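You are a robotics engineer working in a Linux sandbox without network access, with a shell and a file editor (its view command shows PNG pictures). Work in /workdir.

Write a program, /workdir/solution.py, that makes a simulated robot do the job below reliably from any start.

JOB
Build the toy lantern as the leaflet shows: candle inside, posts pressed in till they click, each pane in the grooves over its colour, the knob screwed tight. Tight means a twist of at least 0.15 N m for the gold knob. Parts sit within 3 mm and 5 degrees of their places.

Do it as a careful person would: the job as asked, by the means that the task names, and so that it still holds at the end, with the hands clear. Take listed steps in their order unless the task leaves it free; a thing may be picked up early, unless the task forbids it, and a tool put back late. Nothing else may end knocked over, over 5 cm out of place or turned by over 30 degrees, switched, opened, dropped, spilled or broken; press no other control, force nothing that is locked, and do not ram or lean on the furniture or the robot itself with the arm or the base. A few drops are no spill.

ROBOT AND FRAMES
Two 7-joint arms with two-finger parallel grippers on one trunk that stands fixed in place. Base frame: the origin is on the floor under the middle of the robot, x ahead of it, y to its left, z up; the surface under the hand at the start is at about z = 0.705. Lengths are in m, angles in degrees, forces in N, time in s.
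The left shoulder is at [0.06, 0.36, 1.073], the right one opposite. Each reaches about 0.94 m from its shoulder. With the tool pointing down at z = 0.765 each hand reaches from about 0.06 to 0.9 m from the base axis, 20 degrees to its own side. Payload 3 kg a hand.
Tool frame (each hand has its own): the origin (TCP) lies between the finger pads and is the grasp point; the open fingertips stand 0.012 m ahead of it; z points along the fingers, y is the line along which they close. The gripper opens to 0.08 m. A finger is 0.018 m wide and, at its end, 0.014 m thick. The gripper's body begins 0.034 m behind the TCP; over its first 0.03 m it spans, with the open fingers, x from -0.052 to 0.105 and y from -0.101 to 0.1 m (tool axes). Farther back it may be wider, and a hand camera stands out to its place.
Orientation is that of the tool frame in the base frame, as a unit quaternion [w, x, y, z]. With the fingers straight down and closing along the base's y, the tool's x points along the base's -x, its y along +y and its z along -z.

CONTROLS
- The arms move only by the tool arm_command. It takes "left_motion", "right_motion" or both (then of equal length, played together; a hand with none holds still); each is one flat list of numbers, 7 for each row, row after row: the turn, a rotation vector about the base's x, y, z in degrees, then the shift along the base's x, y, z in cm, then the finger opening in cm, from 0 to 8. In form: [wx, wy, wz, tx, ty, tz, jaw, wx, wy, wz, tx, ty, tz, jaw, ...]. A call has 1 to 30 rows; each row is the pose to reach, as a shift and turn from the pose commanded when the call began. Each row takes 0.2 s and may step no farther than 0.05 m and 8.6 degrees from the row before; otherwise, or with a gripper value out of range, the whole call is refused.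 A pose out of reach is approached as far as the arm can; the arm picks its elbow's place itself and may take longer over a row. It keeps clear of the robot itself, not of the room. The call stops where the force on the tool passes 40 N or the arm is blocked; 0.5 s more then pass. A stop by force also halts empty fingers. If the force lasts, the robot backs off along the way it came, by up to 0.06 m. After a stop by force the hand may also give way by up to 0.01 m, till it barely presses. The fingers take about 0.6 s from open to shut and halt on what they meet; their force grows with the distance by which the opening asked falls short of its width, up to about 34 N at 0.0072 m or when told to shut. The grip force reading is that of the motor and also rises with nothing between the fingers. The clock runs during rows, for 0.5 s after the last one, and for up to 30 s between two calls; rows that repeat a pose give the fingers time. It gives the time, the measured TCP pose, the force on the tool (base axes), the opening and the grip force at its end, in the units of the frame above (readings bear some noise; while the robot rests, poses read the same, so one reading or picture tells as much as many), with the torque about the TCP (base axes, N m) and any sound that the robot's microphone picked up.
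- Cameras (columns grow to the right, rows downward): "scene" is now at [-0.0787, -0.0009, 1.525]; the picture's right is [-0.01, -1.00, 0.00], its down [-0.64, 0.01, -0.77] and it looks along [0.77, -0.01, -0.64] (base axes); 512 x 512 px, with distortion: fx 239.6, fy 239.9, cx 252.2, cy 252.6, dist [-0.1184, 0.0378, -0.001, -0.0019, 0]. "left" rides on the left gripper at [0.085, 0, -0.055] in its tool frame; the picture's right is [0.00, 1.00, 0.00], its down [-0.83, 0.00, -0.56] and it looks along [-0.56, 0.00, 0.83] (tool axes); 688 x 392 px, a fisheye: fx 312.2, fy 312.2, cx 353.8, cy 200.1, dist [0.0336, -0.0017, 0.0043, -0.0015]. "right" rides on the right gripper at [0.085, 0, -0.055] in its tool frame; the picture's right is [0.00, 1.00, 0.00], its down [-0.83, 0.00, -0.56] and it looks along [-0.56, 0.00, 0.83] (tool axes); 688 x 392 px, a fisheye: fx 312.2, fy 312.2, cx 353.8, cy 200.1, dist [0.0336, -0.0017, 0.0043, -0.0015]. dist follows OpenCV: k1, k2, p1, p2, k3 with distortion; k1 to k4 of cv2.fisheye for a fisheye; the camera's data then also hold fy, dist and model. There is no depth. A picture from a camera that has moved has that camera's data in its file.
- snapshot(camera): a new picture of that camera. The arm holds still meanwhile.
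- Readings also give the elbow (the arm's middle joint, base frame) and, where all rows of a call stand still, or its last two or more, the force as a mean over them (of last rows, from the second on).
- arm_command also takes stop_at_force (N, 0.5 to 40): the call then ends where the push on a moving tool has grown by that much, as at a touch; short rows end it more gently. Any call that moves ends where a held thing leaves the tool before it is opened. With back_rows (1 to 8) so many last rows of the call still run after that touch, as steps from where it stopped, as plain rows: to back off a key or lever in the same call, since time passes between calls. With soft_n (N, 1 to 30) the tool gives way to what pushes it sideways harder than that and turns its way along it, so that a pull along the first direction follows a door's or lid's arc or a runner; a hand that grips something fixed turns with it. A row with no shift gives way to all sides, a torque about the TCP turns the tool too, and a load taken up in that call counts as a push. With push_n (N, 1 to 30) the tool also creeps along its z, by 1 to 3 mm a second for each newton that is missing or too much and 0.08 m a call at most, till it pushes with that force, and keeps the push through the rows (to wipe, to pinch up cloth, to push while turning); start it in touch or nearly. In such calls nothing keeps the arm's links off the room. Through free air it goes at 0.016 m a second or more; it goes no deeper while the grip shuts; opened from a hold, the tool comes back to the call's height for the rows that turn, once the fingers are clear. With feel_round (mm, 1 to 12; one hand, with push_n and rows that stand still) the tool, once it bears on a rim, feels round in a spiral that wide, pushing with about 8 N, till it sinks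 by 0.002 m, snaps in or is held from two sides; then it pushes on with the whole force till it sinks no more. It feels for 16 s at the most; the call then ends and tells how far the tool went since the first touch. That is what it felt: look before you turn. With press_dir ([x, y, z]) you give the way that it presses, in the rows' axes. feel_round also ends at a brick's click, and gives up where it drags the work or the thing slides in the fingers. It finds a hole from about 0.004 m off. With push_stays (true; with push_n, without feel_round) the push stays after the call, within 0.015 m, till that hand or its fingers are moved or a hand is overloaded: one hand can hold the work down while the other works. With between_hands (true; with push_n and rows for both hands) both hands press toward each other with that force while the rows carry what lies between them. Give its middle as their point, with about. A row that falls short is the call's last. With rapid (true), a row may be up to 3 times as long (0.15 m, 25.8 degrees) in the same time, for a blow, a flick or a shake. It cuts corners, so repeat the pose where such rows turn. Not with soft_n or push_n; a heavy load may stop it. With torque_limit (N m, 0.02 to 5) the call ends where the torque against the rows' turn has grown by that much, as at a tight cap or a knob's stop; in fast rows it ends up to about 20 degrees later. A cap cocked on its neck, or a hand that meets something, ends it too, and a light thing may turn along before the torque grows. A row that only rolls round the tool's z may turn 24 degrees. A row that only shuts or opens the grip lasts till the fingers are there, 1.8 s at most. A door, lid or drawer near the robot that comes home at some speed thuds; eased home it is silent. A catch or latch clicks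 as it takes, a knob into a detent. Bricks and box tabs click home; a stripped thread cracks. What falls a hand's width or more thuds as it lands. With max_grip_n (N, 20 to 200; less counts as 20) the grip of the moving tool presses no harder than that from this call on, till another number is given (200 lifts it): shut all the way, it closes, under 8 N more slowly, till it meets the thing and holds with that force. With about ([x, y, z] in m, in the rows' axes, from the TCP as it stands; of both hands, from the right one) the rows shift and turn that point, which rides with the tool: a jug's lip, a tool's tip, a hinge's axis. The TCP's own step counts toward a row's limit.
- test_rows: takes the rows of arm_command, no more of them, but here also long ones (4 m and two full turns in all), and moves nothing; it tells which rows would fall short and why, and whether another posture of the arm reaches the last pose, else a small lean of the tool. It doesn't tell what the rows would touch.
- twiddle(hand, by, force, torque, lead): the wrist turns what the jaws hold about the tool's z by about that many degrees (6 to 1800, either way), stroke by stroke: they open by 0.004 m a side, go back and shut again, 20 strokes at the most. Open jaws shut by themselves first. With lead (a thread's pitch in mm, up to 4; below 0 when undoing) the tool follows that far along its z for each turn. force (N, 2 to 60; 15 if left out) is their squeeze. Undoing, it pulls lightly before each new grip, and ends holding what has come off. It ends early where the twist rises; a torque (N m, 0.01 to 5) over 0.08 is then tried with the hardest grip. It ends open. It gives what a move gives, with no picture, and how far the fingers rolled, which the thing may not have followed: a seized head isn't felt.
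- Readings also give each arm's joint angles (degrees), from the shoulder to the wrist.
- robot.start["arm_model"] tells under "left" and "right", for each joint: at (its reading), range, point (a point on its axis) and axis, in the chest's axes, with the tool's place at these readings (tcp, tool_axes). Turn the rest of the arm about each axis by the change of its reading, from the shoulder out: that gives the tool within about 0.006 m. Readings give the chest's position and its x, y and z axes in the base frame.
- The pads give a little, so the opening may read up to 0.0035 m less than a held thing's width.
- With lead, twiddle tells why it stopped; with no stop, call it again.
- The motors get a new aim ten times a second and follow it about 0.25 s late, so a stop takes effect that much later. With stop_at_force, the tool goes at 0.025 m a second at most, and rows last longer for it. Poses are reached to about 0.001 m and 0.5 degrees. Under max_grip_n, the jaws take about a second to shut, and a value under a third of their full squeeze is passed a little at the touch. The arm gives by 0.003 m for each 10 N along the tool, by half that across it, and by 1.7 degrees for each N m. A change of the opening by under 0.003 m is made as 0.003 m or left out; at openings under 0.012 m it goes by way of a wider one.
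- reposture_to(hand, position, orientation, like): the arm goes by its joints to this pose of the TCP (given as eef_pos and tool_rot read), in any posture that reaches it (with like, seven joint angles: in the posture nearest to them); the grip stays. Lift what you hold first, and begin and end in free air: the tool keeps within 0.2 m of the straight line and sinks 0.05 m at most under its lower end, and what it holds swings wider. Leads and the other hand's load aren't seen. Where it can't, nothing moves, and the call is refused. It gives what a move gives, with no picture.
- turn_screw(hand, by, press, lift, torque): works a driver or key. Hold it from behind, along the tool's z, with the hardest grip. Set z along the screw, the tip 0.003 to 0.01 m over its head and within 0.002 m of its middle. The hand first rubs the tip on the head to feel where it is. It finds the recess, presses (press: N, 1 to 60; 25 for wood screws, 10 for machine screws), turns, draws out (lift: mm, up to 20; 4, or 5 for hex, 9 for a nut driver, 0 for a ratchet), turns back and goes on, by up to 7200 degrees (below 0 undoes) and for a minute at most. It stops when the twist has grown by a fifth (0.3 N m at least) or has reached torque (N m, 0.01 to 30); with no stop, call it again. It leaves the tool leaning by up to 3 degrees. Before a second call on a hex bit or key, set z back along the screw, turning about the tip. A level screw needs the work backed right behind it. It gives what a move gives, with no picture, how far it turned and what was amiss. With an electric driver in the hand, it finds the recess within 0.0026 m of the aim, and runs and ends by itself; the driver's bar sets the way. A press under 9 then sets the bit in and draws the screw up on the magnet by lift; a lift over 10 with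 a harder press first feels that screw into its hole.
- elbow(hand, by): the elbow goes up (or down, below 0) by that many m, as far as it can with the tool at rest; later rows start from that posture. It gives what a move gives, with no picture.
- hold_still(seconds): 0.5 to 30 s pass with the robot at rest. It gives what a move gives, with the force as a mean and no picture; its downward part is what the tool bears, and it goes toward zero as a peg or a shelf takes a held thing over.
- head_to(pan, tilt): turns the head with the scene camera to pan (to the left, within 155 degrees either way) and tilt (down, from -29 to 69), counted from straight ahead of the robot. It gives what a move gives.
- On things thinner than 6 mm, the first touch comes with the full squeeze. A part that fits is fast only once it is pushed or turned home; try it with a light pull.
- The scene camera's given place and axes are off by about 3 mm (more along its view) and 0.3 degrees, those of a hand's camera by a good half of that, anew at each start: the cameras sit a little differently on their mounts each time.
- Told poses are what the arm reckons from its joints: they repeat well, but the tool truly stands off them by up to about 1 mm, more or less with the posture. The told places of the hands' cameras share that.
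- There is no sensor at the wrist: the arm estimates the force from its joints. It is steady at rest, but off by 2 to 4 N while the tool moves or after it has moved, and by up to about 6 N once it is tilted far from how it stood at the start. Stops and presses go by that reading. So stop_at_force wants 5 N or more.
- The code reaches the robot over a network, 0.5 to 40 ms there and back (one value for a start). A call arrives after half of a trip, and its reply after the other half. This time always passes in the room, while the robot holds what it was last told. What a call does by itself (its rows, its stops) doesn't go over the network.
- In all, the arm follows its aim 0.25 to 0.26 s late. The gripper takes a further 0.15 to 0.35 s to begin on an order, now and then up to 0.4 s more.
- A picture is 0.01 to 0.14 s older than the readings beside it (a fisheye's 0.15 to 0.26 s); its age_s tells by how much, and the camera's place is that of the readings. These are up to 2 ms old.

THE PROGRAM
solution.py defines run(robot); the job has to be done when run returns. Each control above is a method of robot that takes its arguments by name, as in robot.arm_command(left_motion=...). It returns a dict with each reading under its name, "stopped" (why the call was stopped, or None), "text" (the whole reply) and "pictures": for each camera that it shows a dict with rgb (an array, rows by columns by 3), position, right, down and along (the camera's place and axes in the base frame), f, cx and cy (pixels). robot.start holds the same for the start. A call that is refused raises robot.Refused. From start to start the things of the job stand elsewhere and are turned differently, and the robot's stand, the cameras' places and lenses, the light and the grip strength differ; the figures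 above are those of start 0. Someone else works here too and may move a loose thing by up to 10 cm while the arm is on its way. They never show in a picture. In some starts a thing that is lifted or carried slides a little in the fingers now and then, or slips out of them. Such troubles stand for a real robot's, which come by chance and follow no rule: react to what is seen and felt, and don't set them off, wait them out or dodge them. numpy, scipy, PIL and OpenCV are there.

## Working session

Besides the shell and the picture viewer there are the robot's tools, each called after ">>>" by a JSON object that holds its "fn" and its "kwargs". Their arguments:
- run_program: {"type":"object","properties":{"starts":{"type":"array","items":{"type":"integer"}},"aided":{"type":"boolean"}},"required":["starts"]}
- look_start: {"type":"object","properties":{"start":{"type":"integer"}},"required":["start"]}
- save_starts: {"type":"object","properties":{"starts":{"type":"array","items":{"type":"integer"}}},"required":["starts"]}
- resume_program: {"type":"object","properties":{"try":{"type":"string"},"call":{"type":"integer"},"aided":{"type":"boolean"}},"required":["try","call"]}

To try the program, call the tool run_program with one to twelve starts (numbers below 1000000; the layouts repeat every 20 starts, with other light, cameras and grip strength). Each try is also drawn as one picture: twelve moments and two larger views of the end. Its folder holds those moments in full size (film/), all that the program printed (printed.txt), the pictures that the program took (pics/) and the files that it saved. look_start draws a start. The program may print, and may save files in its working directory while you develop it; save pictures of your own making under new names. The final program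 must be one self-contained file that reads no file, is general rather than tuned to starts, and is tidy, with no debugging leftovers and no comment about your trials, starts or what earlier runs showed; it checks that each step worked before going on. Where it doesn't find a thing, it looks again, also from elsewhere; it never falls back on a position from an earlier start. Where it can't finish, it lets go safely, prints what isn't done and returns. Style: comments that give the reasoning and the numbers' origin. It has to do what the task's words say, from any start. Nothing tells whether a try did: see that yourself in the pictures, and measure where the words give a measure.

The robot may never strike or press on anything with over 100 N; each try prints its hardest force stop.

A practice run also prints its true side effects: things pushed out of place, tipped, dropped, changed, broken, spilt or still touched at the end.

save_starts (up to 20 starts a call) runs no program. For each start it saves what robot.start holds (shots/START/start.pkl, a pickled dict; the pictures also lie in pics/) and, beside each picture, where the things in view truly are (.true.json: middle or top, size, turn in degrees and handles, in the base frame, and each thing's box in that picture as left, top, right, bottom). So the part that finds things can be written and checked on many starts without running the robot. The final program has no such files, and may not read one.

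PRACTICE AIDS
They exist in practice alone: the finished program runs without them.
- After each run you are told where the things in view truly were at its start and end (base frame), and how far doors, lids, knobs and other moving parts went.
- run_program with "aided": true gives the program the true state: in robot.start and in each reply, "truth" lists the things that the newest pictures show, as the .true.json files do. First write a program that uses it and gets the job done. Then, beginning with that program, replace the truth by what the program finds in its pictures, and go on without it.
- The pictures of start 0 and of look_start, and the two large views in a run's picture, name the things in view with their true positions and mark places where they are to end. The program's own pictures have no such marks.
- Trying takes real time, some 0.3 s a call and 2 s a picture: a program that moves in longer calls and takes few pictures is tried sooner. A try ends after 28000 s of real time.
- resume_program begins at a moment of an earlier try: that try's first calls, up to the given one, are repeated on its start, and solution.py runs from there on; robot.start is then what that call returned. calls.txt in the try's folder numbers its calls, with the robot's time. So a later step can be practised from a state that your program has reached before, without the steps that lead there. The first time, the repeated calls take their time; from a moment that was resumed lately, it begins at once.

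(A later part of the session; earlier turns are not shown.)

>>> {"fn": "run_program", "kwargs": {"starts": [560,561,562,563,564,565,566,567,568,569], "aided": true}}

```text
start 560: the program ran to its end; ended at 764 s after 535 calls; force stops 0; side effects: none; picture: runs/057_start560/film.png
truly, at the start (base frame, m): lantern base middle [0.659, 0.052, 0.72], turned 100.0 degrees; toy candle middle [0.543, 0.009, 0.729], turned -113.0 degrees; red picture pane middle [0.682, -0.16, 0.759], turned -90.0 degrees; yellow picture pane middle [0.622, -0.16, 0.759], turned -90.0 degrees; yellow picture pane middle [0.502, -0.16, 0.759], turned -90.0 degrees; red picture pane middle [0.562, -0.16, 0.759], turned -90.0 degrees; square lantern roof middle [0.534, -0.302, 0.758], turned -90.0 degrees; green lantern bead middle [0.579, 0.422, 0.718], turned 60.0 degrees; round lantern roof middle [0.655, -0.268, 0.724], turned 95.0 degrees; lantern post middle [0.65, 0.389, 0.774], turned -94.0 degrees; lantern post middle [0.646, 0.329, 0.774], turned -94.0 degrees; lantern post middle [0.642, 0.27, 0.774], turned -94.0 degrees; lantern post middle [0.638, 0.21, 0.774], turned -94.0 degrees; gold knob middle [0.508, 0.363, 0.721], turned 74.0 degrees; tray of lantern panes middle [0.59, -0.24, 0.716], turned -90.0 degrees; tray of lantern posts middle [0.584, 0.304, 0.715], turned -94.0 degrees
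truly, at the end (base frame, m): lantern base middle [0.658, 0.053, 0.72], turned 101.0 degrees; yellow picture pane middle [0.666, 0.012, 0.778], turned -168.0 degrees; red picture pane middle [0.617, 0.044, 0.778], turned -79.0 degrees; square lantern roof middle [0.657, 0.052, 0.878], turned -79.0 degrees; green lantern bead middle [0.657, 0.052, 0.879], turned 130.0 degrees; round lantern roof middle [0.657, 0.052, 0.901], turned 93.0 degrees; lantern post middle [0.608, 0.086, 0.777], turned 11.0 degrees; lantern post middle [0.625, 0.003, 0.777], turned 12.0 degrees; lantern post middle [0.707, 0.02, 0.777], turned 11.0 degrees; gold knob middle [0.657, 0.052, 0.926], turned 130.0 degrees; tray of lantern posts middle [0.584, 0.304, 0.715], turned -94.0 degrees; tray of lantern panes middle [0.59, -0.24, 0.716], turned -90.0 degrees; glockenspiel mallet middle [0.712, -0.52, 0.713], turned -90.0 degrees
truly, parts that move: left birch drawer slides from 0 (shut) to 304 (open) mm: 0 at the start, 0 to 0 on the way, 0 at the end; middle birch drawer slides from 0 (shut) to 304 (open) mm: 0 at the start, 0 to 0 on the way, 0 at the end; top grey drawer slides from 0 (shut) to 296 (open) mm: 0 at the start, 0 to 0 on the way, 0 at the end
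The lantern is built and its knob is tight.

start 561: the program ran to its end; ended at 718 s after 481 calls; force stops 0; side effects: none; picture: runs/057_start561/film.png
truly, at the start (base frame, m): lantern base middle [0.699, -0.13, 0.72], turned -23.0 degrees; toy candle middle [0.508, -0.056, 0.729], turned 108.0 degrees; red picture pane middle [0.732, -0.36, 0.759], turned -90.0 degrees; yellow picture pane middle [0.672, -0.36, 0.759], turned -90.0 degrees; yellow picture pane middle [0.552, -0.36, 0.759], turned -90.0 degrees; red picture pane middle [0.612, -0.36, 0.759], turned -90.0 degrees; square lantern roof middle [0.584, -0.502, 0.758], turned -90.0 degrees; green lantern bead middle [0.535, -0.122, 0.713], turned -80.0 degrees; round lantern roof middle [0.715, -0.469, 0.724], turned -134.0 degrees; lantern post middle [0.705, 0.23, 0.774], turned -90.0 degrees; lantern post middle [0.705, 0.17, 0.774], turned -90.0 degrees; lantern post middle [0.705, 0.11, 0.774], turned -90.0 degrees; lantern post middle [0.705, 0.05, 0.774], turned -90.0 degrees; gold knob middle [0.614, 0.065, 0.721], turned -3.0 degrees; tray of lantern panes middle [0.64, -0.44, 0.716], turned -90.0 degrees; tray of lantern posts middle [0.645, 0.14, 0.715], turned -90.0 degrees
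truly, at the end (base frame, m): lantern base middle [0.699, -0.131, 0.72], turned -21.0 degrees; toy candle middle [0.7, -0.131, 0.753], turned 86.0 degrees; red picture pane middle [0.685, -0.17, 0.778], turned 159.0 degrees; yellow picture pane middle [0.738, -0.146, 0.778], turned -111.0 degrees; yellow picture pane middle [0.661, -0.116, 0.778], turned -111.0 degrees; red picture pane middle [0.715, -0.092, 0.778], turned 159.0 degrees; square lantern roof middle [0.699, -0.131, 0.878], turned -21.0 degrees; green lantern bead middle [0.699, -0.131, 0.879], turned -71.0 degrees; round lantern roof middle [0.699, -0.131, 0.901], turned -135.0 degrees; lantern post middle [0.754, -0.107, 0.777], turned -21.0 degrees; lantern post middle [0.675, -0.077, 0.777], turned -111.0 degrees; lantern post middle [0.723, -0.185, 0.777], turned -111.0 degrees; lantern post middle [0.645, -0.155, 0.777], turned -112.0 degrees; gold knob middle [0.699, -0.131, 0.926], turned 144.0 degrees; tray of lantern panes middle [0.641, -0.44, 0.716], turned -90.0 degrees
truly, parts that move: left birch drawer slides from 0 (shut) to 304 (open) mm: 0 at the start, 0 to 0 on the way, 0 at the end; top grey drawer slides from 0 (shut) to 296 (open) mm: 0 at the start, 0 to 0 on the way, 0 at the end; middle birch drawer slides from 0 (shut) to 304 (open) mm: 0 at the start, 0 to 0 on the way, 0 at the end
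The lantern is built and its knob is tight.

start 562: the program ran to its end; ended at 692 s after 477 calls; force stops 0; side effects: none; picture: runs/057_start562/film.png
truly, at the start (base frame, m): lantern base middle [0.573, -0.07, 0.72], turned 92.0 degrees; toy candle middle [0.449, -0.179, 0.729], turned 127.0 degrees; red picture pane middle [0.634, -0.308, 0.759], turned -91.0 degrees; yellow picture pane middle [0.574, -0.307, 0.759], turned -91.0 degrees; yellow picture pane middle [0.454, -0.304, 0.759], turned -91.0 degrees; red picture pane middle [0.514, -0.305, 0.759], turned -91.0 degrees; square lantern roof middle [0.484, -0.447, 0.758], turned -91.0 degrees; green lantern bead middle [0.379, 0.085, 0.713], turned -78.0 degrees; round lantern roof middle [0.623, -0.475, 0.724], turned 40.0 degrees; lantern post middle [0.61, 0.261, 0.774], turned -86.0 degrees; lantern post middle [0.613, 0.202, 0.774], turned -86.0 degrees; lantern post middle [0.617, 0.142, 0.774], turned -86.0 degrees; lantern post middle [0.621, 0.082, 0.774], turned -86.0 degrees; gold knob middle [0.539, 0.251, 0.721], turned -130.0 degrees; tray of lantern posts middle [0.555, 0.168, 0.715], turned -86.0 degrees; tray of lantern panes middle [0.541, -0.386, 0.716], turned -91.0 degrees
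truly, at the end (base frame, m): lantern base middle [0.575, -0.069, 0.72], turned 92.0 degrees; red picture pane middle [0.533, -0.07, 0.778], turned -88.0 degrees; yellow picture pane middle [0.576, -0.111, 0.778], turned -178.0 degrees; square lantern roof middle [0.575, -0.069, 0.878], turned -88.0 degrees; round lantern roof middle [0.575, -0.069, 0.901], turned 42.0 degrees; lantern post middle [0.618, -0.11, 0.777], turned 1.0 degrees; lantern post middle [0.532, -0.028, 0.777], turned 1.0 degrees; lantern post middle [0.534, -0.112, 0.777], turned -89.0 degrees; gold knob middle [0.575, -0.069, 0.926], turned -77.0 degrees; tray of lantern panes middle [0.541, -0.386, 0.716], turned -91.0 degrees; tray of lantern posts middle [0.555, 0.168, 0.715], turned -86.0 degrees; blue cylinder block middle [0.758, -0.393, 0.724], turned -73.0 degrees; green hexagon block middle [0.758, -0.499, 0.724], turned -39.0 degrees; yellow triangle block middle [0.785, -0.443, 0.724], turned -56.0 degrees; blue stacking ring middle [0.735, -0.27, 0.714], turned -90.0 degrees; middle birch drawer middle [0.531, -0.478, 0.591], slid to 0.0 (shut 0.0, open 0.304)
truly, parts that move: left birch drawer slides from 0 (shut) to 304 (open) mm: 0 at the start, 0 to 0 on the way, 0 at the end; top grey drawer slides from 0 (shut) to 296 (open) mm: 0 at the start, 0 to 0 on the way, 0 at the end; middle birch drawer slides from 0 (shut) to 304 (open) mm: 0 at the start, 0 to 0 on the way, 0 at the end
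The lantern is built and its knob is tight.

start 563: the program ran to its end; ended at 794 s after 522 calls; force stops 0; side effects: none; picture: runs/057_start563/film.png
truly, at the start (base frame, m): lantern base middle [0.503, 0.067, 0.72], turned -175.0 degrees; toy candle middle [0.49, 0.554, 0.729], turned 132.0 degrees; red picture pane middle [0.532, -0.16, 0.759], turned -90.0 degrees; yellow picture pane middle [0.472, -0.16, 0.759], turned -90.0 degrees; yellow picture pane middle [0.352, -0.16, 0.759], turned -90.0 degrees; red picture pane middle [0.412, -0.16, 0.759], turned -90.0 degrees; square lantern roof middle [0.384, -0.302, 0.758], turned -90.0 degrees; green lantern bead middle [0.319, 0.538, 0.713], turned 21.0 degrees; round lantern roof middle [0.52, -0.295, 0.724], turned -90.0 degrees; lantern post middle [0.505, 0.43, 0.774], turned -90.0 degrees; lantern post middle [0.505, 0.37, 0.774], turned -90.0 degrees; lantern post middle [0.505, 0.31, 0.774], turned -90.0 degrees; lantern post middle [0.505, 0.25, 0.774], turned -90.0 degrees; gold knob middle [0.286, 0.226, 0.716], turned 52.0 degrees; tray of lantern panes middle [0.44, -0.24, 0.716], turned -90.0 degrees; blue stacking ring middle [0.635, -0.12, 0.714], turned -90.0 degrees
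truly, at the end (base frame, m): lantern base middle [0.503, 0.064, 0.72], turned -179.0 degrees; yellow picture pane middle [0.461, 0.063, 0.778], turned -90.0 degrees; red picture pane middle [0.504, 0.022, 0.778], turned -180.0 degrees; square lantern roof middle [0.503, 0.064, 0.878], turned -89.0 degrees; green lantern bead middle [0.503, 0.064, 0.879], turned 82.0 degrees; round lantern roof middle [0.503, 0.064, 0.901], turned -81.0 degrees; lantern post middle [0.462, 0.021, 0.777], turned 0.0 degrees; lantern post middle [0.546, 0.022, 0.777], turned 1.0 degrees; lantern post middle [0.461, 0.105, 0.777], turned -90.0 degrees; gold knob middle [0.503, 0.064, 0.926], turned 77.0 degrees; tray of lantern posts middle [0.445, 0.34, 0.715], turned -90.0 degrees; glockenspiel mallet middle [0.562, -0.52, 0.713], turned -90.0 degrees; green hexagon block middle [0.658, -0.349, 0.724], turned -39.0 degrees; tray of lantern panes middle [0.441, -0.24, 0.716], turned -90.0 degrees; toy glockenspiel middle [0.65, -0.52, 0.718], turned -90.0 degrees; yellow triangle block middle [0.685, -0.293, 0.724], turned -56.0 degrees
truly, parts that move: shape sorter lid turns from 0 (shut) to 115 (open) degrees: -0 at the start, -0 to -0 on the way, -0 at the end; left birch drawer slides from 0 (shut) to 304 (open) mm: 0 at the start, 0 to 0 on the way, 0 at the end; top grey drawer slides from 0 (shut) to 296 (open) mm: 0 at the start, 0 to 0 on the way, 0 at the end; middle birch drawer slides from 0 (shut) to 304 (open) mm: 0 at the start, 0 to 0 on the way, 0 at the end
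The red pane is set down again.
The lantern is built and its knob is tight.

start 564: the program ran to its end; ended at 716 s after 480 calls; force stops 0; side effects: none; picture: runs/057_start564/film.png
truly, at the start (base frame, m): lantern base middle [0.661, -0.03, 0.72], turned 102.0 degrees; toy candle middle [0.582, 0.346, 0.734], turned -83.0 degrees; red picture pane middle [0.682, -0.26, 0.759], turned -90.0 degrees; yellow picture pane middle [0.622, -0.26, 0.759], turned -90.0 degrees; yellow picture pane middle [0.502, -0.26, 0.759], turned -90.0 degrees; red picture pane middle [0.562, -0.26, 0.759], turned -90.0 degrees; square lantern roof middle [0.534, -0.402, 0.758], turned -90.0 degrees; green lantern bead middle [0.507, 0.451, 0.713], turned 124.0 degrees; round lantern roof middle [0.676, -0.373, 0.724], turned -42.0 degrees; lantern post middle [0.665, 0.315, 0.774], turned -88.0 degrees; lantern post middle [0.667, 0.255, 0.774], turned -88.0 degrees; lantern post middle [0.669, 0.195, 0.774], turned -88.0 degrees; lantern post middle [0.671, 0.135, 0.774], turned -88.0 degrees; gold knob middle [0.462, 0.0, 0.716], turned 81.0 degrees; tray of lantern posts middle [0.608, 0.223, 0.715], turned -88.0 degrees; tray of lantern panes middle [0.59, -0.34, 0.716], turned -90.0 degrees
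truly, at the end (base frame, m): lantern base middle [0.667, -0.03, 0.72], turned 102.0 degrees; yellow picture pane middle [0.675, -0.071, 0.778], turned -169.0 degrees; red picture pane middle [0.626, -0.039, 0.778], turned -78.0 degrees; square lantern roof middle [0.667, -0.031, 0.878], turned -78.0 degrees; green lantern bead middle [0.667, -0.031, 0.879], turned 133.0 degrees; round lantern roof middle [0.667, -0.031, 0.901], turned -41.0 degrees; lantern post middle [0.617, 0.002, 0.777], turned 11.0 degrees; lantern post middle [0.634, -0.08, 0.777], turned 12.0 degrees; lantern post middle [0.716, -0.063, 0.777], turned 11.0 degrees; gold knob middle [0.667, -0.031, 0.926], turned 127.0 degrees; tray of lantern panes middle [0.591, -0.34, 0.716], turned -90.0 degrees; tray of lantern posts middle [0.608, 0.223, 0.715], turned -88.0 degrees; middle birch drawer middle [0.581, -0.428, 0.591], slid to 0.0 (shut 0.0, open 0.304)
truly, parts that move: top grey drawer slides from 0 (shut) to 296 (open) mm: 0 at the start, 0 to 0 on the way, 0 at the end; left birch drawer slides from 0 (shut) to 304 (open) mm: 0 at the start, 0 to 0 on the way, 0 at the end; middle birch drawer slides from 0 (shut) to 304 (open) mm: 0 at the start, 0 to 0 on the way, 0 at the end
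The lantern is built and its knob is tight.

start 565: the program ran to its end; ended at 883 s after 589 calls; force stops 0; side effects: none; picture: runs/057_start565/film.png
truly, at the start (base frame, m): lantern base middle [0.568, -0.129, 0.72], turned -128.0 degrees; toy candle middle [0.39, 0.248, 0.729], turned -144.0 degrees; red picture pane middle [0.632, -0.31, 0.759], turned -90.0 degrees; yellow picture pane middle [0.572, -0.31, 0.759], turned -90.0 degrees; yellow picture pane middle [0.452, -0.31, 0.759], turned -90.0 degrees; red picture pane middle [0.512, -0.31, 0.759], turned -90.0 degrees; square lantern roof middle [0.484, -0.452, 0.758], turned -90.0 degrees; green lantern bead middle [0.434, -0.062, 0.713], turned 51.0 degrees; round lantern roof middle [0.605, -0.415, 0.724], turned 98.0 degrees; lantern post middle [0.614, 0.261, 0.774], turned -91.0 degrees; lantern post middle [0.613, 0.201, 0.774], turned -91.0 degrees; lantern post middle [0.612, 0.141, 0.774], turned -91.0 degrees; lantern post middle [0.61, 0.081, 0.774], turned -91.0 degrees; gold knob middle [0.386, 0.133, 0.716], turned -147.0 degrees; tray of lantern posts middle [0.552, 0.172, 0.715], turned -91.0 degrees; tray of lantern panes middle [0.54, -0.39, 0.716], turned -90.0 degrees
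truly, at the end (base frame, m): lantern base middle [0.577, -0.125, 0.72], turned -136.0 degrees; red picture pane middle [0.549, -0.095, 0.778], turned -136.0 degrees; yellow picture pane middle [0.547, -0.154, 0.778], turned 133.0 degrees; square lantern roof middle [0.578, -0.126, 0.878], turned -46.0 degrees; round lantern roof middle [0.577, -0.125, 0.901], turned 81.0 degrees; lantern post middle [0.576, -0.184, 0.777], turned -46.0 degrees; lantern post middle [0.578, -0.066, 0.777], turned -46.0 degrees; lantern post middle [0.518, -0.124, 0.777], turned -136.0 degrees; gold knob middle [0.578, -0.126, 0.926], turned -131.0 degrees; tray of lantern panes middle [0.541, -0.39, 0.716], turned -90.0 degrees; tray of lantern posts middle [0.552, 0.172, 0.715], turned -91.0 degrees; blue cylinder block middle [0.758, -0.393, 0.724], turned -73.0 degrees; green hexagon block middle [0.758, -0.499, 0.724], turned -39.0 degrees; yellow triangle block middle [0.785, -0.443, 0.724], turned -56.0 degrees; blue stacking ring middle [0.735, -0.27, 0.714], turned -90.0 degrees; middle birch drawer middle [0.531, -0.478, 0.591], slid to 0.0 (shut 0.0, open 0.304)
truly, parts that move: left birch drawer slides from 0 (shut) to 304 (open) mm: 0 at the start, 0 to 0 on the way, 0 at the end; top grey drawer slides from 0 (shut) to 296 (open) mm: 0 at the start, 0 to 0 on the way, 0 at the end; middle birch drawer slides from 0 (shut) to 304 (open) mm: 0 at the start, 0 to 0 on the way, 0 at the end
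Looking for the round roof again.
The lantern is built and its knob is tight.

start 566: the program ran to its end; ended at 694 s after 483 calls; force stops 1, the hardest at 40 N; side effects: none; picture: runs/057_start566/film.png
truly, at the start (base frame, m): lantern base middle [0.638, 0.015, 0.72], turned 67.0 degrees; toy candle middle [0.482, 0.009, 0.729], turned -101.0 degrees; red picture pane middle [0.682, -0.16, 0.759], turned -90.0 degrees; yellow picture pane middle [0.622, -0.16, 0.759], turned -90.0 degrees; yellow picture pane middle [0.502, -0.16, 0.759], turned -90.0 degrees; red picture pane middle [0.562, -0.16, 0.759], turned -90.0 degrees; square lantern roof middle [0.534, -0.302, 0.758], turned -90.0 degrees; green lantern bead middle [0.475, 0.549, 0.713], turned 64.0 degrees; round lantern roof middle [0.67, -0.295, 0.724], turned -90.0 degrees; lantern post middle [0.658, 0.421, 0.774], turned -92.0 degrees; lantern post middle [0.656, 0.361, 0.774], turned -92.0 degrees; lantern post middle [0.654, 0.301, 0.774], turned -92.0 degrees; lantern post middle [0.652, 0.241, 0.774], turned -92.0 degrees; gold knob middle [0.596, 0.398, 0.721], turned -124.0 degrees; tray of lantern panes middle [0.59, -0.24, 0.716], turned -90.0 degrees; tray of lantern posts middle [0.595, 0.333, 0.715], turned -92.0 degrees
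truly, at the end (base frame, m): lantern base middle [0.641, 0.015, 0.72], turned 66.0 degrees; red picture pane middle [0.602, 0.033, 0.778], turned -114.0 degrees; yellow picture pane middle [0.624, -0.023, 0.778], turned 156.0 degrees; square lantern roof middle [0.641, 0.016, 0.878], turned -24.0 degrees; green lantern bead middle [0.641, 0.016, 0.879], turned 69.0 degrees; round lantern roof middle [0.641, 0.016, 0.901], turned -93.0 degrees; lantern post middle [0.662, -0.04, 0.777], turned -24.0 degrees; lantern post middle [0.619, 0.071, 0.777], turned -24.0 degrees; lantern post middle [0.585, -0.006, 0.777], turned -114.0 degrees; gold knob middle [0.641, 0.016, 0.926], turned -86.0 degrees; tray of lantern posts middle [0.595, 0.333, 0.715], turned -92.0 degrees; tray of lantern panes middle [0.59, -0.24, 0.716], turned -90.0 degrees; glockenspiel mallet middle [0.712, -0.52, 0.713], turned -90.0 degrees
truly, parts that move: left birch drawer slides from 0 (shut) to 304 (open) mm: 0 at the start, 0 to 0 on the way, 0 at the end; top grey drawer slides from 0 (shut) to 296 (open) mm: 0 at the start, 0 to 0 on the way, 0 at the end; middle birch drawer slides from 0 (shut) to 304 (open) mm: 0 at the start, 0 to 0 on the way, 0 at the end
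The lantern is built and its knob is tight.

start 567: the program ran to its end; ended at 690 s after 477 calls; force stops 0; side effects: none; picture: runs/057_start567/film.png
truly, at the start (base frame, m): lantern base middle [0.524, -0.076, 0.72], turned -127.0 degrees; toy candle middle [0.438, 0.221, 0.734], turned 108.0 degrees; red picture pane middle [0.582, -0.31, 0.759], turned -90.0 degrees; yellow picture pane middle [0.522, -0.31, 0.759], turned -90.0 degrees; yellow picture pane middle [0.402, -0.31, 0.759], turned -90.0 degrees; red picture pane middle [0.462, -0.31, 0.759], turned -90.0 degrees; square lantern roof middle [0.434, -0.452, 0.758], turned -90.0 degrees; green lantern bead middle [0.389, 0.152, 0.718], turned 95.0 degrees; round lantern roof middle [0.355, -0.2, 0.719], turned -165.0 degrees; lantern post middle [0.555, 0.28, 0.774], turned -90.0 degrees; lantern post middle [0.555, 0.22, 0.774], turned -90.0 degrees; lantern post middle [0.555, 0.16, 0.774], turned -90.0 degrees; lantern post middle [0.555, 0.1, 0.774], turned -90.0 degrees; gold knob middle [0.371, -0.012, 0.716], turned -50.0 degrees; tray of lantern panes middle [0.49, -0.39, 0.716], turned -90.0 degrees; blue cylinder block middle [0.708, -0.393, 0.724], turned -73.0 degrees
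truly, at the end (base frame, m): lantern base middle [0.523, -0.071, 0.72], turned -126.0 degrees; yellow picture pane middle [0.498, -0.104, 0.778], turned 144.0 degrees; red picture pane middle [0.489, -0.046, 0.778], turned -126.0 degrees; square lantern roof middle [0.523, -0.07, 0.878], turned -36.0 degrees; round lantern roof middle [0.523, -0.07, 0.901], turned -178.0 degrees; lantern post middle [0.532, -0.13, 0.777], turned -36.0 degrees; lantern post middle [0.581, -0.062, 0.777], turned -37.0 degrees; lantern post middle [0.514, -0.012, 0.777], turned -36.0 degrees; lantern post middle [0.464, -0.08, 0.777], turned -125.0 degrees; gold knob middle [0.523, -0.07, 0.926], turned 7.0 degrees; tray of lantern panes middle [0.49, -0.39, 0.716], turned -90.0 degrees; blue cylinder block middle [0.708, -0.393, 0.724], turned -73.0 degrees; tray of lantern posts middle [0.495, 0.19, 0.715], turned -90.0 degrees; green hexagon block middle [0.708, -0.499, 0.724], turned -39.0 degrees; yellow triangle block middle [0.735, -0.443, 0.724], turned -56.0 degrees; blue stacking ring middle [0.685, -0.27, 0.714], turned -90.0 degrees
truly, parts that move: shape sorter lid turns from 0 (shut) to 115 (open) degrees: -0 at the start, -0 to -0 on the way, -0 at the end; left birch drawer slides from 0 (shut) to 304 (open) mm: 0 at the start, 0 to 0 on the way, 0 at the end; top grey drawer slides from 0 (shut) to 296 (open) mm: 0 at the start, 0 to 0 on the way, 0 at the end; middle birch drawer slides from 0 (shut) to 304 (open) mm: 0 at the start, 0 to 0 on the way, 0 at the end
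The lantern is built and its knob is tight.

start 568: the program ran to its end; ended at 704 s after 482 calls; force stops 0; side effects: none; picture: runs/057_start568/film.png
truly, at the start (base frame, m): lantern base middle [0.603, -0.046, 0.72], turned 29.0 degrees; toy candle middle [0.513, 0.317, 0.734], turned 29.0 degrees; red picture pane middle [0.632, -0.26, 0.759], turned -90.0 degrees; yellow picture pane middle [0.572, -0.26, 0.759], turned -90.0 degrees; yellow picture pane middle [0.452, -0.26, 0.759], turned -90.0 degrees; red picture pane middle [0.512, -0.26, 0.759], turned -90.0 degrees; square lantern roof middle [0.484, -0.402, 0.758], turned -90.0 degrees; green lantern bead middle [0.451, -0.047, 0.713], turned -166.0 degrees; round lantern roof middle [0.62, -0.395, 0.724], turned -90.0 degrees; lantern post middle [0.605, 0.33, 0.774], turned -90.0 degrees; lantern post middle [0.605, 0.27, 0.774], turned -90.0 degrees; lantern post middle [0.605, 0.21, 0.774], turned -90.0 degrees; lantern post middle [0.605, 0.15, 0.774], turned -90.0 degrees; gold knob middle [0.55, 0.42, 0.716], turned 53.0 degrees; tray of lantern posts middle [0.545, 0.24, 0.715], turned -90.0 degrees; blue stacking ring middle [0.735, -0.22, 0.714], turned -90.0 degrees
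truly, at the end (base frame, m): lantern base middle [0.608, -0.043, 0.72], turned 16.0 degrees; yellow picture pane middle [0.568, -0.055, 0.778], turned 105.0 degrees; red picture pane middle [0.62, -0.083, 0.778], turned -164.0 degrees; square lantern roof middle [0.608, -0.043, 0.878], turned -74.0 degrees; green lantern bead middle [0.609, -0.043, 0.879], turned -175.0 degrees; round lantern roof middle [0.609, -0.043, 0.901], turned -90.0 degrees; lantern post middle [0.579, -0.095, 0.777], turned -75.0 degrees; lantern post middle [0.66, -0.072, 0.777], turned -75.0 degrees; lantern post middle [0.557, -0.014, 0.777], turned -165.0 degrees; gold knob middle [0.608, -0.043, 0.926], turned 151.0 degrees; tray of lantern panes middle [0.541, -0.34, 0.716], turned -90.0 degrees; tray of lantern posts middle [0.545, 0.24, 0.715], turned -90.0 degrees; green hexagon block middle [0.758, -0.449, 0.724], turned -39.0 degrees; blue cylinder block middle [0.758, -0.343, 0.724], turned -73.0 degrees; middle birch drawer middle [0.531, -0.428, 0.591], slid to 0.0 (shut 0.0, open 0.304); glockenspiel mallet middle [0.662, -0.62, 0.713], turned -90.0 degrees
truly, parts that move: top grey drawer slides from 0 (shut) to 296 (open) mm: 0 at the start, 0 to 0 on the way, 0 at the end; left birch drawer slides from 0 (shut) to 304 (open) mm: 0 at the start, 0 to 0 on the way, 0 at the end; middle birch drawer slides from 0 (shut) to 304 (open) mm: 0 at the start, 0 to 0 on the way, 0 at the end
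The lantern is built and its knob is tight.

start 569: the program ran to its end; ended at 689 s after 479 calls; force stops 0; side effects: none; picture: runs/057_start569/film.png
truly, at the start (base frame, m): lantern base middle [0.49, 0.024, 0.72], turned 158.0 degrees; toy candle middle [0.366, 0.077, 0.729], turned -43.0 degrees; red picture pane middle [0.581, -0.201, 0.759], turned -91.0 degrees; yellow picture pane middle [0.521, -0.2, 0.759], turned -91.0 degrees; yellow picture pane middle [0.401, -0.198, 0.759], turned -91.0 degrees; red picture pane middle [0.461, -0.199, 0.759], turned -91.0 degrees; square lantern roof middle [0.432, -0.341, 0.758], turned -91.0 degrees; green lantern bead middle [0.344, 0.188, 0.713], turned -86.0 degrees; round lantern roof middle [0.552, -0.388, 0.724], turned 0.0 degrees; lantern post middle [0.555, 0.38, 0.774], turned -90.0 degrees; lantern post middle [0.555, 0.32, 0.774], turned -90.0 degrees; lantern post middle [0.555, 0.26, 0.774], turned -90.0 degrees; lantern post middle [0.555, 0.2, 0.774], turned -90.0 degrees; gold knob middle [0.4, 0.261, 0.721], turned 132.0 degrees; tray of lantern panes middle [0.489, -0.28, 0.716], turned -91.0 degrees; tray of lantern posts middle [0.495, 0.29, 0.715], turned -90.0 degrees
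truly, at the end (base frame, m): lantern base middle [0.491, 0.023, 0.72], turned 158.0 degrees; red picture pane middle [0.475, -0.016, 0.778], turned 158.0 degrees; yellow picture pane middle [0.452, 0.039, 0.778], turned -112.0 degrees; square lantern roof middle [0.491, 0.023, 0.878], turned -22.0 degrees; green lantern bead middle [0.49, 0.023, 0.879], turned -100.0 degrees; round lantern roof middle [0.49, 0.024, 0.901], turned 0.0 degrees; lantern post middle [0.436, 0.0, 0.777], turned -22.0 degrees; lantern post middle [0.514, -0.032, 0.777], turned -22.0 degrees; lantern post middle [0.545, 0.046, 0.777], turned -22.0 degrees; lantern post middle [0.467, 0.078, 0.777], turned -112.0 degrees; gold knob middle [0.491, 0.023, 0.926], turned 161.0 degrees; tray of lantern posts middle [0.495, 0.29, 0.715], turned -90.0 degrees; tray of lantern panes middle [0.489, -0.28, 0.716], turned -91.0 degrees; green hexagon block middle [0.708, -0.399, 0.724], turned -39.0 degrees; glockenspiel mallet middle [0.612, -0.57, 0.713], turned -90.0 degrees; blue cylinder block middle [0.708, -0.293, 0.724], turned -73.0 degrees
truly, parts that move: left birch drawer slides from 0 (shut) to 304 (open) mm: 0 at the start, 0 to 0 on the way, 0 at the end; top grey drawer slides from 0 (shut) to 296 (open) mm: 0 at the start, 0 to 0 on the way, 0 at the end; middle birch drawer slides from 0 (shut) to 304 (open) mm: 0 at the start, 0 to 0 on the way, 0 at the end
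The lantern is built and its knob is tight.
```

```bash
cd /workdir && cp -r src old/src_057 && python3 dev/brief.py -q $(ls runs | grep ^057) 2>&1 | cut -c1-260 | head -70; grep -n "passed its limit" runs/057_start566/log.txt | cut -c1-250
```

```text
== 057_start560
post         0.97 0.96 | [1,0,34]0 | -0.4, FEEL
post         0.97 0.96 | [0,0,34]1 | -0.5, FEEL
post         0.94 0.97 | [2,0,34]0 [0,0,34]0 [2,1,34]0 | -0.3, FEEL
knob         0.93 0.85 | [1,0,3]0 [0,0,5]0 [0,0,3]0 [0,0,1]0 [0,0,5]0 [-2,1,5]0 | screw False, -0.0, 0.2, FEEL
== 057_start561
post         1.00 0.98 | [-2,1,35]1 | -0.2, FEEL
post         0.96 0.96 | [8,1,34]0 | -0.1, FEEL
post         0.93 0.92 | [-1,1,34]0 | -0.4, FEEL
red pane     0.96 0.98 | [-3,0,31]2 [-2,2,31]2 [0,1,31]0 | -0.6
square roof  0.94 0.92 | [1,1,20]0 | -0.0, FEEL
knob         1.00 0.95 | [0,2,3]0 [-2,1,2]0 [0,-1,2]0 [1,2,2]0 [2,0,2]0 [0,-2,5]0 [-2,1,6]0 [1,0,6]0 [1,-2,5]0 [-1,2,6]0 [1,0,6]0 [-2,2 | 0.8, FEEL
== 057_start562
post         0.97 0.95 | [0,0,34]0 | 0.1, FEEL
knob         0.93 0.86 | [0,0,3]0 [1,0,1]0 [0,0,5]0 [2,0,4]0 | -0.2, FEEL
== 057_start563
candle       0.96 0.97 | [0,0,-2]0 [1,0,-4]0 | 0.4, FEEL
post         0.93 0.94 | [0,0,33]0 | -0.1, FEEL
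post         0.95 0.95 | [1,0,33]0 | -0.2, FEEL
post         0.92 0.92 | [0,0,34]0 | -0.1, FEEL
red pane     0.96 0.86 0.99 0.87 | [-1,0,29]2 [-1,1,29]0 [-2,1,29]3 [0,0,30]2 [1,0,30]0 | enter False, holds_fast False, -0.2, FEEL, PUTBACK
knob         1.00 0.80 | [-4,0,6]0 [-4,0,4]0 [-1,-1,4]0 [1,0,5]0 [-1,0,5]0 [0,0,3]0 [0,0,5]0 [0,-1,3]0 [1,0,5]0 | 8.7, -0.0, FEEL
== 057_start564
post         0.95 0.94 | [1,-1,33]0 [1,1,34]0 | -0.1, FEEL
post         0.95 0.95 | [2,0,48]0 | 0.2, FEEL
post         0.89 0.89 | [0,0,34]1 | 0.0, FEEL
post         0.97 0.98 | [0,0,33]0 | 0.2, FEEL
round roof   1.00 1.00 | [2,0,18]0 | 0.1, FEEL
knob         0.93 0.90 | [1,0,3]0 [1,0,5]0 [-1,0,5]0 [1,0,5]0 [-2,0,4]0 [1,0,4]0 | -0.3, FEEL
== 057_start565
post         1.00 0.98 | [1,-1,34]0 | -0.2, FEEL
post         0.98 0.96 | [0,-1,34]0 [2,-1,34]2 | 0.2, FEEL
post         0.99 0.99 | [2,0,34]0 | -0.1, FEEL
square roof  0.94 0.94 | [1,0,21]0 [1,1,19]0 | -0.1, FEEL
bead         0.90 0.95 | [1,0,8]0 | 0.2, FEEL
round roof   1.00 0.34 1.00 1.00 | [0,1,17]0 [1,0,20]1 | sight False, 0.1, FEEL, SURVEY
knob         0.93 0.87 | [2,0,4]0 [1,0,2]0 [0,0,4]0 [1,0,6]0 [0,1,4]0 [2,0,4]0 [2,0,1]0 [-1,0,4]0 [0,1,6]0 [0,0,4]0 [-3,0,3]0 [-5,0,4]1 | screw False, 0.6, 0.8, FEEL
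== 057_start566
red pane     0.97 0.89 | [1,0,30]1 [-1,0,31]0 [1,0,31]0 | -0.1
knob         0.90 0.80 | [0,0,3]0 [0,0,5]0 [0,0,3]0 [2,0,4]0 | 0.1, FEEL
== 057_start567
post         0.96 0.96 | [-1,1,34]0 | -0.4, FEEL
post         0.98 0.96 | [0,0,34]0 | -0.5, FEEL
yellow pane  0.94 0.98 | [-1,-1,30]0 [0,1,31]0 [2,1,30]0 | -0.4
knob         0.93 0.79 | [-2,0,2]0 [0,0,3]0 [0,0,5]0 [1,0,3]0 [0,0,5]0 [1,0,3]0 | 0.3, FEEL
== 057_start568
post         0.97 0.97 | [1,0,33]0 | -0.3, FEEL
post         0.94 0.93 | [0,0,33]0 | -0.1, FEEL
post         0.96 0.98 | [1,0,33]0 | -0.2, FEEL
post         0.98 0.99 | [1,1,34]0 | -0.3, FEEL
yellow pane  0.99 0.94 | [-1,0,30]2 [1,1,30]1 [1,-1,30]0 | -0.8
square roof  0.95 0.89 | [1,1,21]0 [2,0,24]1 | 0.6, FEEL
knob         0.93 0.71 | [1,0,2]0 [-3,0,4]1 [-1,0,4]1 [1,0,6]0 [3,0,5]0 [0,0,5]0 [0,0,3]0 [0,0,5]0 [2,0,4]0 | -0.0, FEEL
== 057_start569
post         0.94 0.96 | [1,0,34]0 | -0.7, FEEL
knob         0.90 0.86 | [1,0,3]0 [0,0,5]0 [-1,0,3]0 [1,0,5]0 [-1,1,4]0 [1,0,4]0 | 0.1, FEEL
181:    c130 t184 l [653.9 301.5 807.7 -0.1 0.1 -92.3] F -0.4 0.2 -0.2 Tz 0.1 w 18.0 row 1 (left hand): the force on the tool passed its limit at 40 N (the readings are from after the stop)   G 37.5 E 128 J -27 38 32 115 -33 37 -65
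```

```bash
cd /workdir && sed -n 172,190p runs/057_start566/log.txt | sed -E 's/ E [0-9]+ J.*//' | cut -c1-220; awk '/> build_in/{n++} {a[n]=a[n] "\n" $0} END{print a[n]}' runs/057_start568/log.txt | awk '/> screw/{p=1} p' | sed -E 's/ E [0-9]+ J.*//' | cut -c1-130 | tail -n 48
```

```text
   fit sight [30] [653.8 301.4 725.8 0.0 0.0 88.3] d [-0.0 0.0 -0.1 0.0 0.0 -0.1] 0.97
    c125 t177 l [653.4 301.2 881.6 0.4 -0.1 -91.8] F 0.1 0.4 -1.7 Tz 0.0 w 36.0    G 0.0
    c126 t180 l [653.4 301.4 861.7 -0.1 -0.1 -91.8] F -0.3 0.3 -0.4 Tz 0.04 w 36.0    G 0.1
   refine post [30, 31] [653.9 301.5 725.8 0.0 0.0 88.0] d [0.0 -0.2 -0.1 0.0 0.0 -0.3] 0.96
   fit sight [31] [654.1 301.4 725.8 0.0 0.0 88.1] d [-0.1 -0.1 -0.1 0.0 0.0 0.1] 0.97
< sight True 
> grip left post
    c128 t181 l [653.5 300.5 856.5 -0.1 -0.1 -91.8] F 0.6 0.3 -1.9 Tz 0.03 w 36.0    G 0.1
    c129 t183 l [654.1 301.6 807.7 -0.2 0.0 -92.3] F 1.5 0.5 -1.7 Tz 0.05 w 36.0    G 0.0
    c130 t184 l [653.9 301.5 807.7 -0.1 0.1 -92.3] F -0.4 0.2 -0.2 Tz 0.1 w 18.0 row 1 (left hand): the force on the tool passed its limit at 40 N (the readings are from after the stop)   G 37.5
< grip True 
> lift left 
    c131 t186 l [653.8 301.6 831.9 -0.1 0.1 -92.3] F 0.2 -0.3 -2.2 Tz -0.01 w 18.0   T[-1, 0, 37] tilt 0 G 38.1
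> aim left 
    c133 t190 l [616.1 71.8 967.1 -0.2 -0.1 -23.2] F 0.7 -1.4 -1.5 Tz 0.09 w 18.0   T[0, -1, 36] tilt 0 G 38.2
   fit see_grip [32] [616.8 72.1 964.9 0.0 0.0 -23.3] d [0.4 0.1 -2.1 -0.0 0.0 -0.1] 0.95
   fit see_grip [32] [617.2 71.9 964.7 0.1 0.2 -23.4] d [0.9 0.1 -2.3 -0.0 0.3 -0.2] 0.94
   fit see_lantern [32] [638.7 15.9 729.0 0.0 0.0 67.2] d [0.0 -0.7 -0.0 0.0 0.0 0.6] 0.93
    c136 t192 l [615.8 70.1 856.3 0.2 0.1 -22.8] F 0.5 -1.6 -1.9 Tz 0.08 w 18.0   T[0, 0, 36] tilt 0 G 37.8
    c442 t652 l [606.7 -44.5 933.7 0.3 -0.1 139.6] F -0.7 -1.0 -1.1 Tz 0.02 w 27.3   T[0, -1, 4] tilt 0 G 26.8
    c443 t654 l [606.9 -44.6 933.1 0.3 -0.1 139.6] F -1.5 -0.2 1.1 Tz -0.07 w 45.1    G 0.1
    c444 t655 l [607.8 -43.6 935.8 -0.1 -0.1 139.7] F -0.4 0.0 -0.4 Tz -0.06 w 45.1    G 0.0
    c445 t657 l [607.3 -43.6 935.5 -0.0 -0.3 -59.7] F -0.2 -0.5 -0.7 Tz -0.02 w 45.1    G 0.0
    c446 t658 l [607.3 -44.1 936.0 0.1 0.3 70.5] F -0.8 -1.1 0.1 Tz 0.06 w 45.1    G 0.1
    c447 t659 l [607.1 -44.3 932.6 -0.0 -0.2 69.6] F -0.6 0.1 -0.1 Tz 0.01 w 45.1    G 0.0
    c448 t661 l [606.9 -44.4 932.6 -0.2 -0.4 69.6] F -0.8 -0.1 -0.4 Tz 0.0 w 26.8   T[0, 0, 5] tilt 0 G 26.6
    c449 t663 l [607.3 -44.3 931.7 -0.2 0.0 -90.2] F -1.1 -1.0 5.0 Tz -0.05 w 26.6   T[0, 0, 4] tilt 0 G 26.6
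    c450 t665 l [607.5 -44.7 931.2 -0.2 -0.2 140.0] F -3.6 -0.1 4.9 Tz -0.08 w 26.6   T[0, 1, 4] tilt 0 G 26.6
> regrip left 
    c451 t666 l [607.4 -44.7 931.2 -0.0 -0.1 140.2] F -2.3 -1.4 0.1 Tz -0.07 w 26.6   T[0, 0, 4] tilt 0 G 26.3
    c452 t667 l [607.5 -44.8 932.3 -0.0 -0.1 140.2] F -1.6 -1.7 -1.4 Tz -0.08 w 45.8    G 0.1
    c453 t668 l [606.1 -43.9 934.5 -0.2 -0.2 140.2] F 0.1 -1.5 -1.5 Tz -0.1 w 45.8    G 0.0
    c454 t670 l [606.5 -44.3 933.9 -0.3 -0.3 -59.6] F -1.1 -0.6 -0.4 Tz -0.01 w 45.8    G 0.1
    c455 t672 l [607.4 -44.4 934.2 0.0 0.2 70.0] F 0.0 -0.3 -1.1 Tz -0.09 w 45.8    G 0.0
    c456 t672 l [606.3 -44.3 931.9 0.1 -0.3 69.6] F -0.4 -0.9 0.3 Tz 0.07 w 45.8    G 0.0
    c457 t674 l [606.3 -44.2 931.9 -0.1 -0.3 69.6] F -0.7 -1.0 0.1 Tz 0.06 w 27.1   T[0, 0, 5] tilt 0 G 26.8
    c458 t676 l [607.0 -45.0 931.4 -0.3 -0.2 -74.5] F -1.8 1.3 6.9 Tz 0.01 w 27.1   T[0, 0, 4] tilt 0 G 26.6
    c459 t677 l [606.9 -45.0 931.1 -0.4 -0.2 -89.5] F -2.5 0.4 12.3 Tz -0.04 w 27.1   T[0, 0, 4] tilt 0 G 26.9
    c460 t678 l [607.1 -44.8 930.8 -0.4 -0.3 -104.5] F -2.4 0.7 13.0 Tz 0.01 w 27.1   T[0, 0, 4] tilt 0 G 26.6
    c461 t680 l [606.7 -44.9 930.5 -0.3 -0.0 -119.3] F -3.0 0.4 12.7 Tz 0.03 w 26.8   T[0, 0, 5] tilt 0 G 26.8
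    c462 t681 l [607.0 -44.5 930.5 0.0 -0.1 -134.0] F -2.8 1.8 13.1 Tz 0.24 w 26.8   T[1, 0, 5] tilt 0 G 26.8
    c463 t682 l [607.0 -44.0 930.4 -0.1 -0.1 -136.0] F -0.9 1.2 11.4 Tz 0.25 w 26.8   T[1, 0, 4] tilt 0 G 27.0
    c464 t683 l [606.7 -44.2 930.4 -0.1 -0.0 -138.1] F -0.4 3.3 11.0 Tz 0.14 w 26.6   T[2, 0, 4] tilt 0 G 27.3
    c465 t684 l [606.8 -44.9 930.6 -0.1 -0.0 -139.9] F -2.9 3.5 11.5 Tz 0.17 w 26.8   T[2, 0, 4] tilt 0 G 27.0
    c466 t685 l [606.6 -44.7 930.5 -0.1 0.1 -142.1] F -3.3 1.6 9.8 Tz 0.14 w 27.1   T[2, 0, 4] tilt 0 G 27.0
    c467 t686 l [606.5 -45.1 930.5 0.0 0.0 -144.3] F -3.6 2.6 13.2 Tz 0.13 w 27.1   T[2, -1, 3] tilt 0 G 27.3
    c468 t687 l [606.5 -44.7 930.4 -0.1 -0.0 -146.2] F -4.3 2.5 12.4 Tz 0.14 w 27.1   T[2, -1, 4] tilt 0 G 26.5
    c469 t688 l [606.5 -44.5 930.4 -0.1 -0.1 -148.1] F -4.3 1.9 11.8 Tz 0.12 w 26.8   T[3, 0, 4] tilt 0 G 26.9
    c470 t690 l [606.1 -44.6 930.2 -0.2 -0.2 -150.1] F -4.5 2.4 14.0 Tz 0.17 w 26.8   T[3, 0, 4] tilt 0 G 27.3
    c471 t691 l [605.9 -44.5 930.3 -0.2 -0.2 -152.3] F -3.0 2.7 10.7 Tz 0.18 w 26.8   T[3, 0, 4] tilt 0 G 27.1
    c472 t692 l [606.0 -45.4 930.7 -0.1 -0.0 -149.9] F -2.4 1.0 6.3 Tz -0.17 w 26.8   T[3, 0, 5] tilt 0 G 27.2
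    c473 t693 l [605.8 -44.7 930.6 -0.1 0.1 -149.5] F 0.2 -1.1 0.1 Tz -0.14 w 26.8   T[3, 0, 4] tilt 0 G 26.7
< screw True 
> let_go left
    c474 t694 l [605.8 -44.5 930.8 -0.1 0.1 -149.5] F 0.2 -0.3 -0.3 Tz 0.02 w 31.9    G 0.0
    c475 t695 l [605.8 -44.5 930.8 -0.1 0.1 -149.5] F 0.3 -0.3 -0.3 Tz 0.01 w 46.0    G 0.0
    c476 t697 l [606.3 -44.5 961.6 -0.1 0.1 -149.5] F -1.1 -0.7 -0.5 Tz -0.06 w 46.0    G 0.0
> trace left knob 
> inspect left knob 
   fit see_lantern [80] [608.8 -43.5 728.6 -0.1 -0.1 16.5] d [2.8 -0.6 -0.4 -0.1 -0.0 -13.8] 0.72
   fit inspect [80] [608.4 -43.1 914.6 -0.1 -0.1 16.5] d [-0.1 0.2 -0.0 0.0 -0.0 -0.0] 0.86
< inspect -0.0 
< trace -0.0 
> clear_away
    c479 t700 l [536.3 177.2 994.7 6.6 1.4 -78.0] F 0.4 -0.5 -0.5 Tz -0.01 w 46.0    G 0.0
    c480 t703 l [460.0 419.5 1019.7 -0.4 15.1 -0.3] F 0.3 -1.4 1.2 Tz -0.27 w 46.0    G 0.1
    c482 t704 r [460.0 -420.0 1020.2 -0.1 15.4 -0.0] F 0.1 -0.3 -0.7 Tz 0.03 w 41.4    G 0.2
```

```bash
cd /workdir && cat dev/t31.py | head -40; python3 dev/t31.py 057 2>&1 | head -30; cat dev/knobtruth.py | head -30
```

```text
import glob,re,json,os,numpy as np,sys
w=lambda a:(a+180)%360-180
for d in sorted(glob.glob('/workdir/runs/0[2-9]*')):
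    if not any(a in d for a in sys.argv[1:]): continue
    s=open(d+'/log.txt').read()
    if '< screw' not in s: continue
    a=s.split('< screw',1)[0]
    a=a[a.rindex('> enter'):]
    rows=re.findall(r'c(\d+) t\d+ \w \[(.*?)\] F (.*?) Tz (\S+) w (\S+)',a)
    T={}
    for l in open(d+'/truth.txt'):
        c,t=json.loads(l); T[c]={o[0]:o for o in t}
    turned=0; rel=0; last=None; out=[]; lvl=np.median([float(r[3]) for r in rows[:40]])
    for c,p,F,tz,wd in rows:
        p=[float(x) for x in p.split()]; t=T.get(int(c),{})
        r=(t['gold knob'][2]-t['square lantern roof'][2]) if 'gold knob' in t and 'square lantern roof' in t else None
        if last and float(wd)<30 and last[1]<30:
            dy=(last[0]-p[5]+10)%360-10; turned+=dy
            if r is not None and last[2] is not None: rel+=(last[2]-r+10)%360-10
            if turned>2130: out.append((turned,rel,float(tz)-lvl,p[2]))
        last=(p[5],float(wd),r)
    z0=out[0][3]; final=out[-3][1]
    print(d[-12:],'final rel %d'%final,' '.join('%d/%d/%.0f/%.1f'%(a-2160,b-final,100*c,z-z0) for a,b,c,z in out[:-2][:19:1] if 1)[:330])
057_start560 final rel 2170 -25/-36/8/0.0 -10/-21/-4/0.0 4/-8/26/-0.3 6/-7/19/-0.5 8/-6/25/-0.5 9/-5/24/-0.8 11/-4/36/-0.9 13/-2/54/-1.0 15/-1/38/-1.1 18/-1/43/-1.6 19/-1/41/-1.8 22/0/25/-2.1 24/0/14/-2.1 25/0/17/-2.4 28/0/16/-2.9
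057_start561 final rel 2171 -25/-39/0/0.0 -10/-24/-2/-0.1 4/-12/2/-0.5 19/0/28/-0.5 21/0/34/-0.5 23/0/22/-0.6 25/0/22/-0.7 27/-1/12/-0.7 29/-1/22/-0.7 31/-1/14/-0.6 33/-1/22/-0.6 35/0/20/-0.6
057_start562 final rel 2167 -25/-35/-17/0.0 -10/-20/-17/-0.3 4/-8/3/-1.1 18/-1/15/-1.8 21/-1/24/-1.8 23/-1/33/-1.9 25/-1/25/-1.9 27/-1/13/-1.9 29/-1/8/-1.8 31/-1/15/-1.8 33/-1/6/-1.8 35/0/29/-1.8
057_start563 final rel 2167 -28/-38/11/0.0 -26/-36/8/0.0 -11/-21/6/-0.1 3/-9/12/-0.1 5/-8/16/-0.1 7/-7/28/-0.2 9/-6/20/-0.2 11/-5/22/-0.2 13/-4/24/-0.4 15/-4/23/-0.4 16/-3/19/-0.4 19/-2/27/-0.4 21/-1/24/-0.4 22/-1/25/-0.4 24/-1/19/-0.4 27/-1/18/-0.4 29/-1/28/-0.4 31/0/21/-0.4 33/0/15/-0.4
057_start564 final rel 2169 -26/-38/5/0.0 -11/-23/11/-0.2 3/-9/38/-0.2 5/-8/25/-0.3 7/-8/25/-0.3 9/-8/15/-0.4 11/-8/22/-0.4 13/-8/18/-0.4 15/-7/27/-0.4 17/-7/39/-0.4 19/-6/30/-0.4 21/-4/37/-0.4 23/-4/32/-0.4 25/-3/39/-0.4 26/-2/40/-0.4 29/-1/29/-0.4 31/-1/30/-0.4 33/0/44/-0.4
057_start565 final rel 2170 -25/-38/-18/0.0 -10/-23/-0/-0.2 3/-10/4/-0.4 18/-2/32/-0.6 20/-2/18/-0.6 22/-2/11/-0.5 24/-1/4/-0.5 26/-1/2/-0.5 28/-1/10/-0.5 30/-1/1/-0.6 32/-1/-8/-0.6 34/-1/-3/-0.5 36/-1/4/-0.5 38/-1/6/-0.6 40/-2/14/-0.5 42/-1/14/-0.5 44/-1/10/-0.5 46/-1/18/-0.5 48/0/22/-0.4
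057_start566 final rel 2171 -26/-43/-0/0.0 -11/-27/-2/-0.1 3/-13/20/-0.2 4/-13/12/-0.3 7/-11/14/-0.3 9/-11/15/-0.3 11/-10/16/-0.3 12/-9/16/-0.4 14/-8/12/-0.3 16/-7/22/-0.3 18/-6/28/-0.3 20/-5/42/-0.4 22/-4/46/-0.4 24/-3/40/-0.4 26/-2/38/-0.4 28/-1/36/-0.4 30/0/30/-0.4 32/0/28/-0.4 34/0/34/-0.4
057_start567 final rel 2172 -26/-41/-4/0.0 -11/-26/-10/-0.1 3/-13/8/-0.5 4/-12/12/-0.6 7/-12/-0/-1.3 21/-2/36/-1.5 23/-1/28/-1.5 25/-1/30/-1.6 27/0/38/-1.6 29/-1/38/-1.6 31/0/34/-1.6 33/0/32/-1.6 36/0/26/-1.6
057_start568 final rel 2168 -26/-52/7/0.0 -11/-38/2/-0.3 3/-23/7/-0.6 18/-10/9/-0.9 32/-1/30/-0.9 34/0/31/-1.0 36/0/20/-1.0 38/0/23/-0.8 40/1/20/-0.9 43/1/19/-0.9 44/1/20/-1.0 46/0/18/-1.0 48/0/23/-1.2 51/0/24/-1.1
057_start569 final rel 2170 -25/-35/-10/0.0 -10/-20/1/-0.1 3/-7/36/-0.3 5/-6/38/-0.3 7/-6/26/-0.3 9/-6/30/-0.3 11/-6/14/-0.3 13/-6/14/-0.3 16/-6/6/-0.3 18/-6/4/-0.3 20/-6/5/-0.3 22/-6/20/-0.4 23/-5/5/-0.3 25/-5/18/-0.4 27/-3/20/-0.4 29/-2/12/-0.4 31/-1/15/-0.4 33/0/22/-0.4
import sys,json,re
run=sys.argv[1]; n=int(sys.argv[2])
T={}
for l in open(f'/workdir/runs/{run}/truth.txt'):
    c,t=json.loads(l); T[c]={o[0]:o for o in t}
for l in open(f'/workdir/runs/{run}/log.txt').readlines()[-n:]:
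    m=re.match(r'\s+c(\d+) t\d+ \w \[(.*?)\] F (.*?) Tz (\S+) w (\S+)(.*?)(T\[|$)',l)
    if m:
        t=T.get(int(m[1]),{})
        g=lambda k: t[k][2] if k in t else None
        k,r=g('gold knob'),g('square lantern roof')
        print(m[1],m[2].split()[2],m[2].split()[5],'Fz',m[3].split()[2],'Tz',m[4],'w',m[5],'knob',k,'roof',r,'rel',(k-r)%360 if None not in (k,r) else '',m[6].strip())
```

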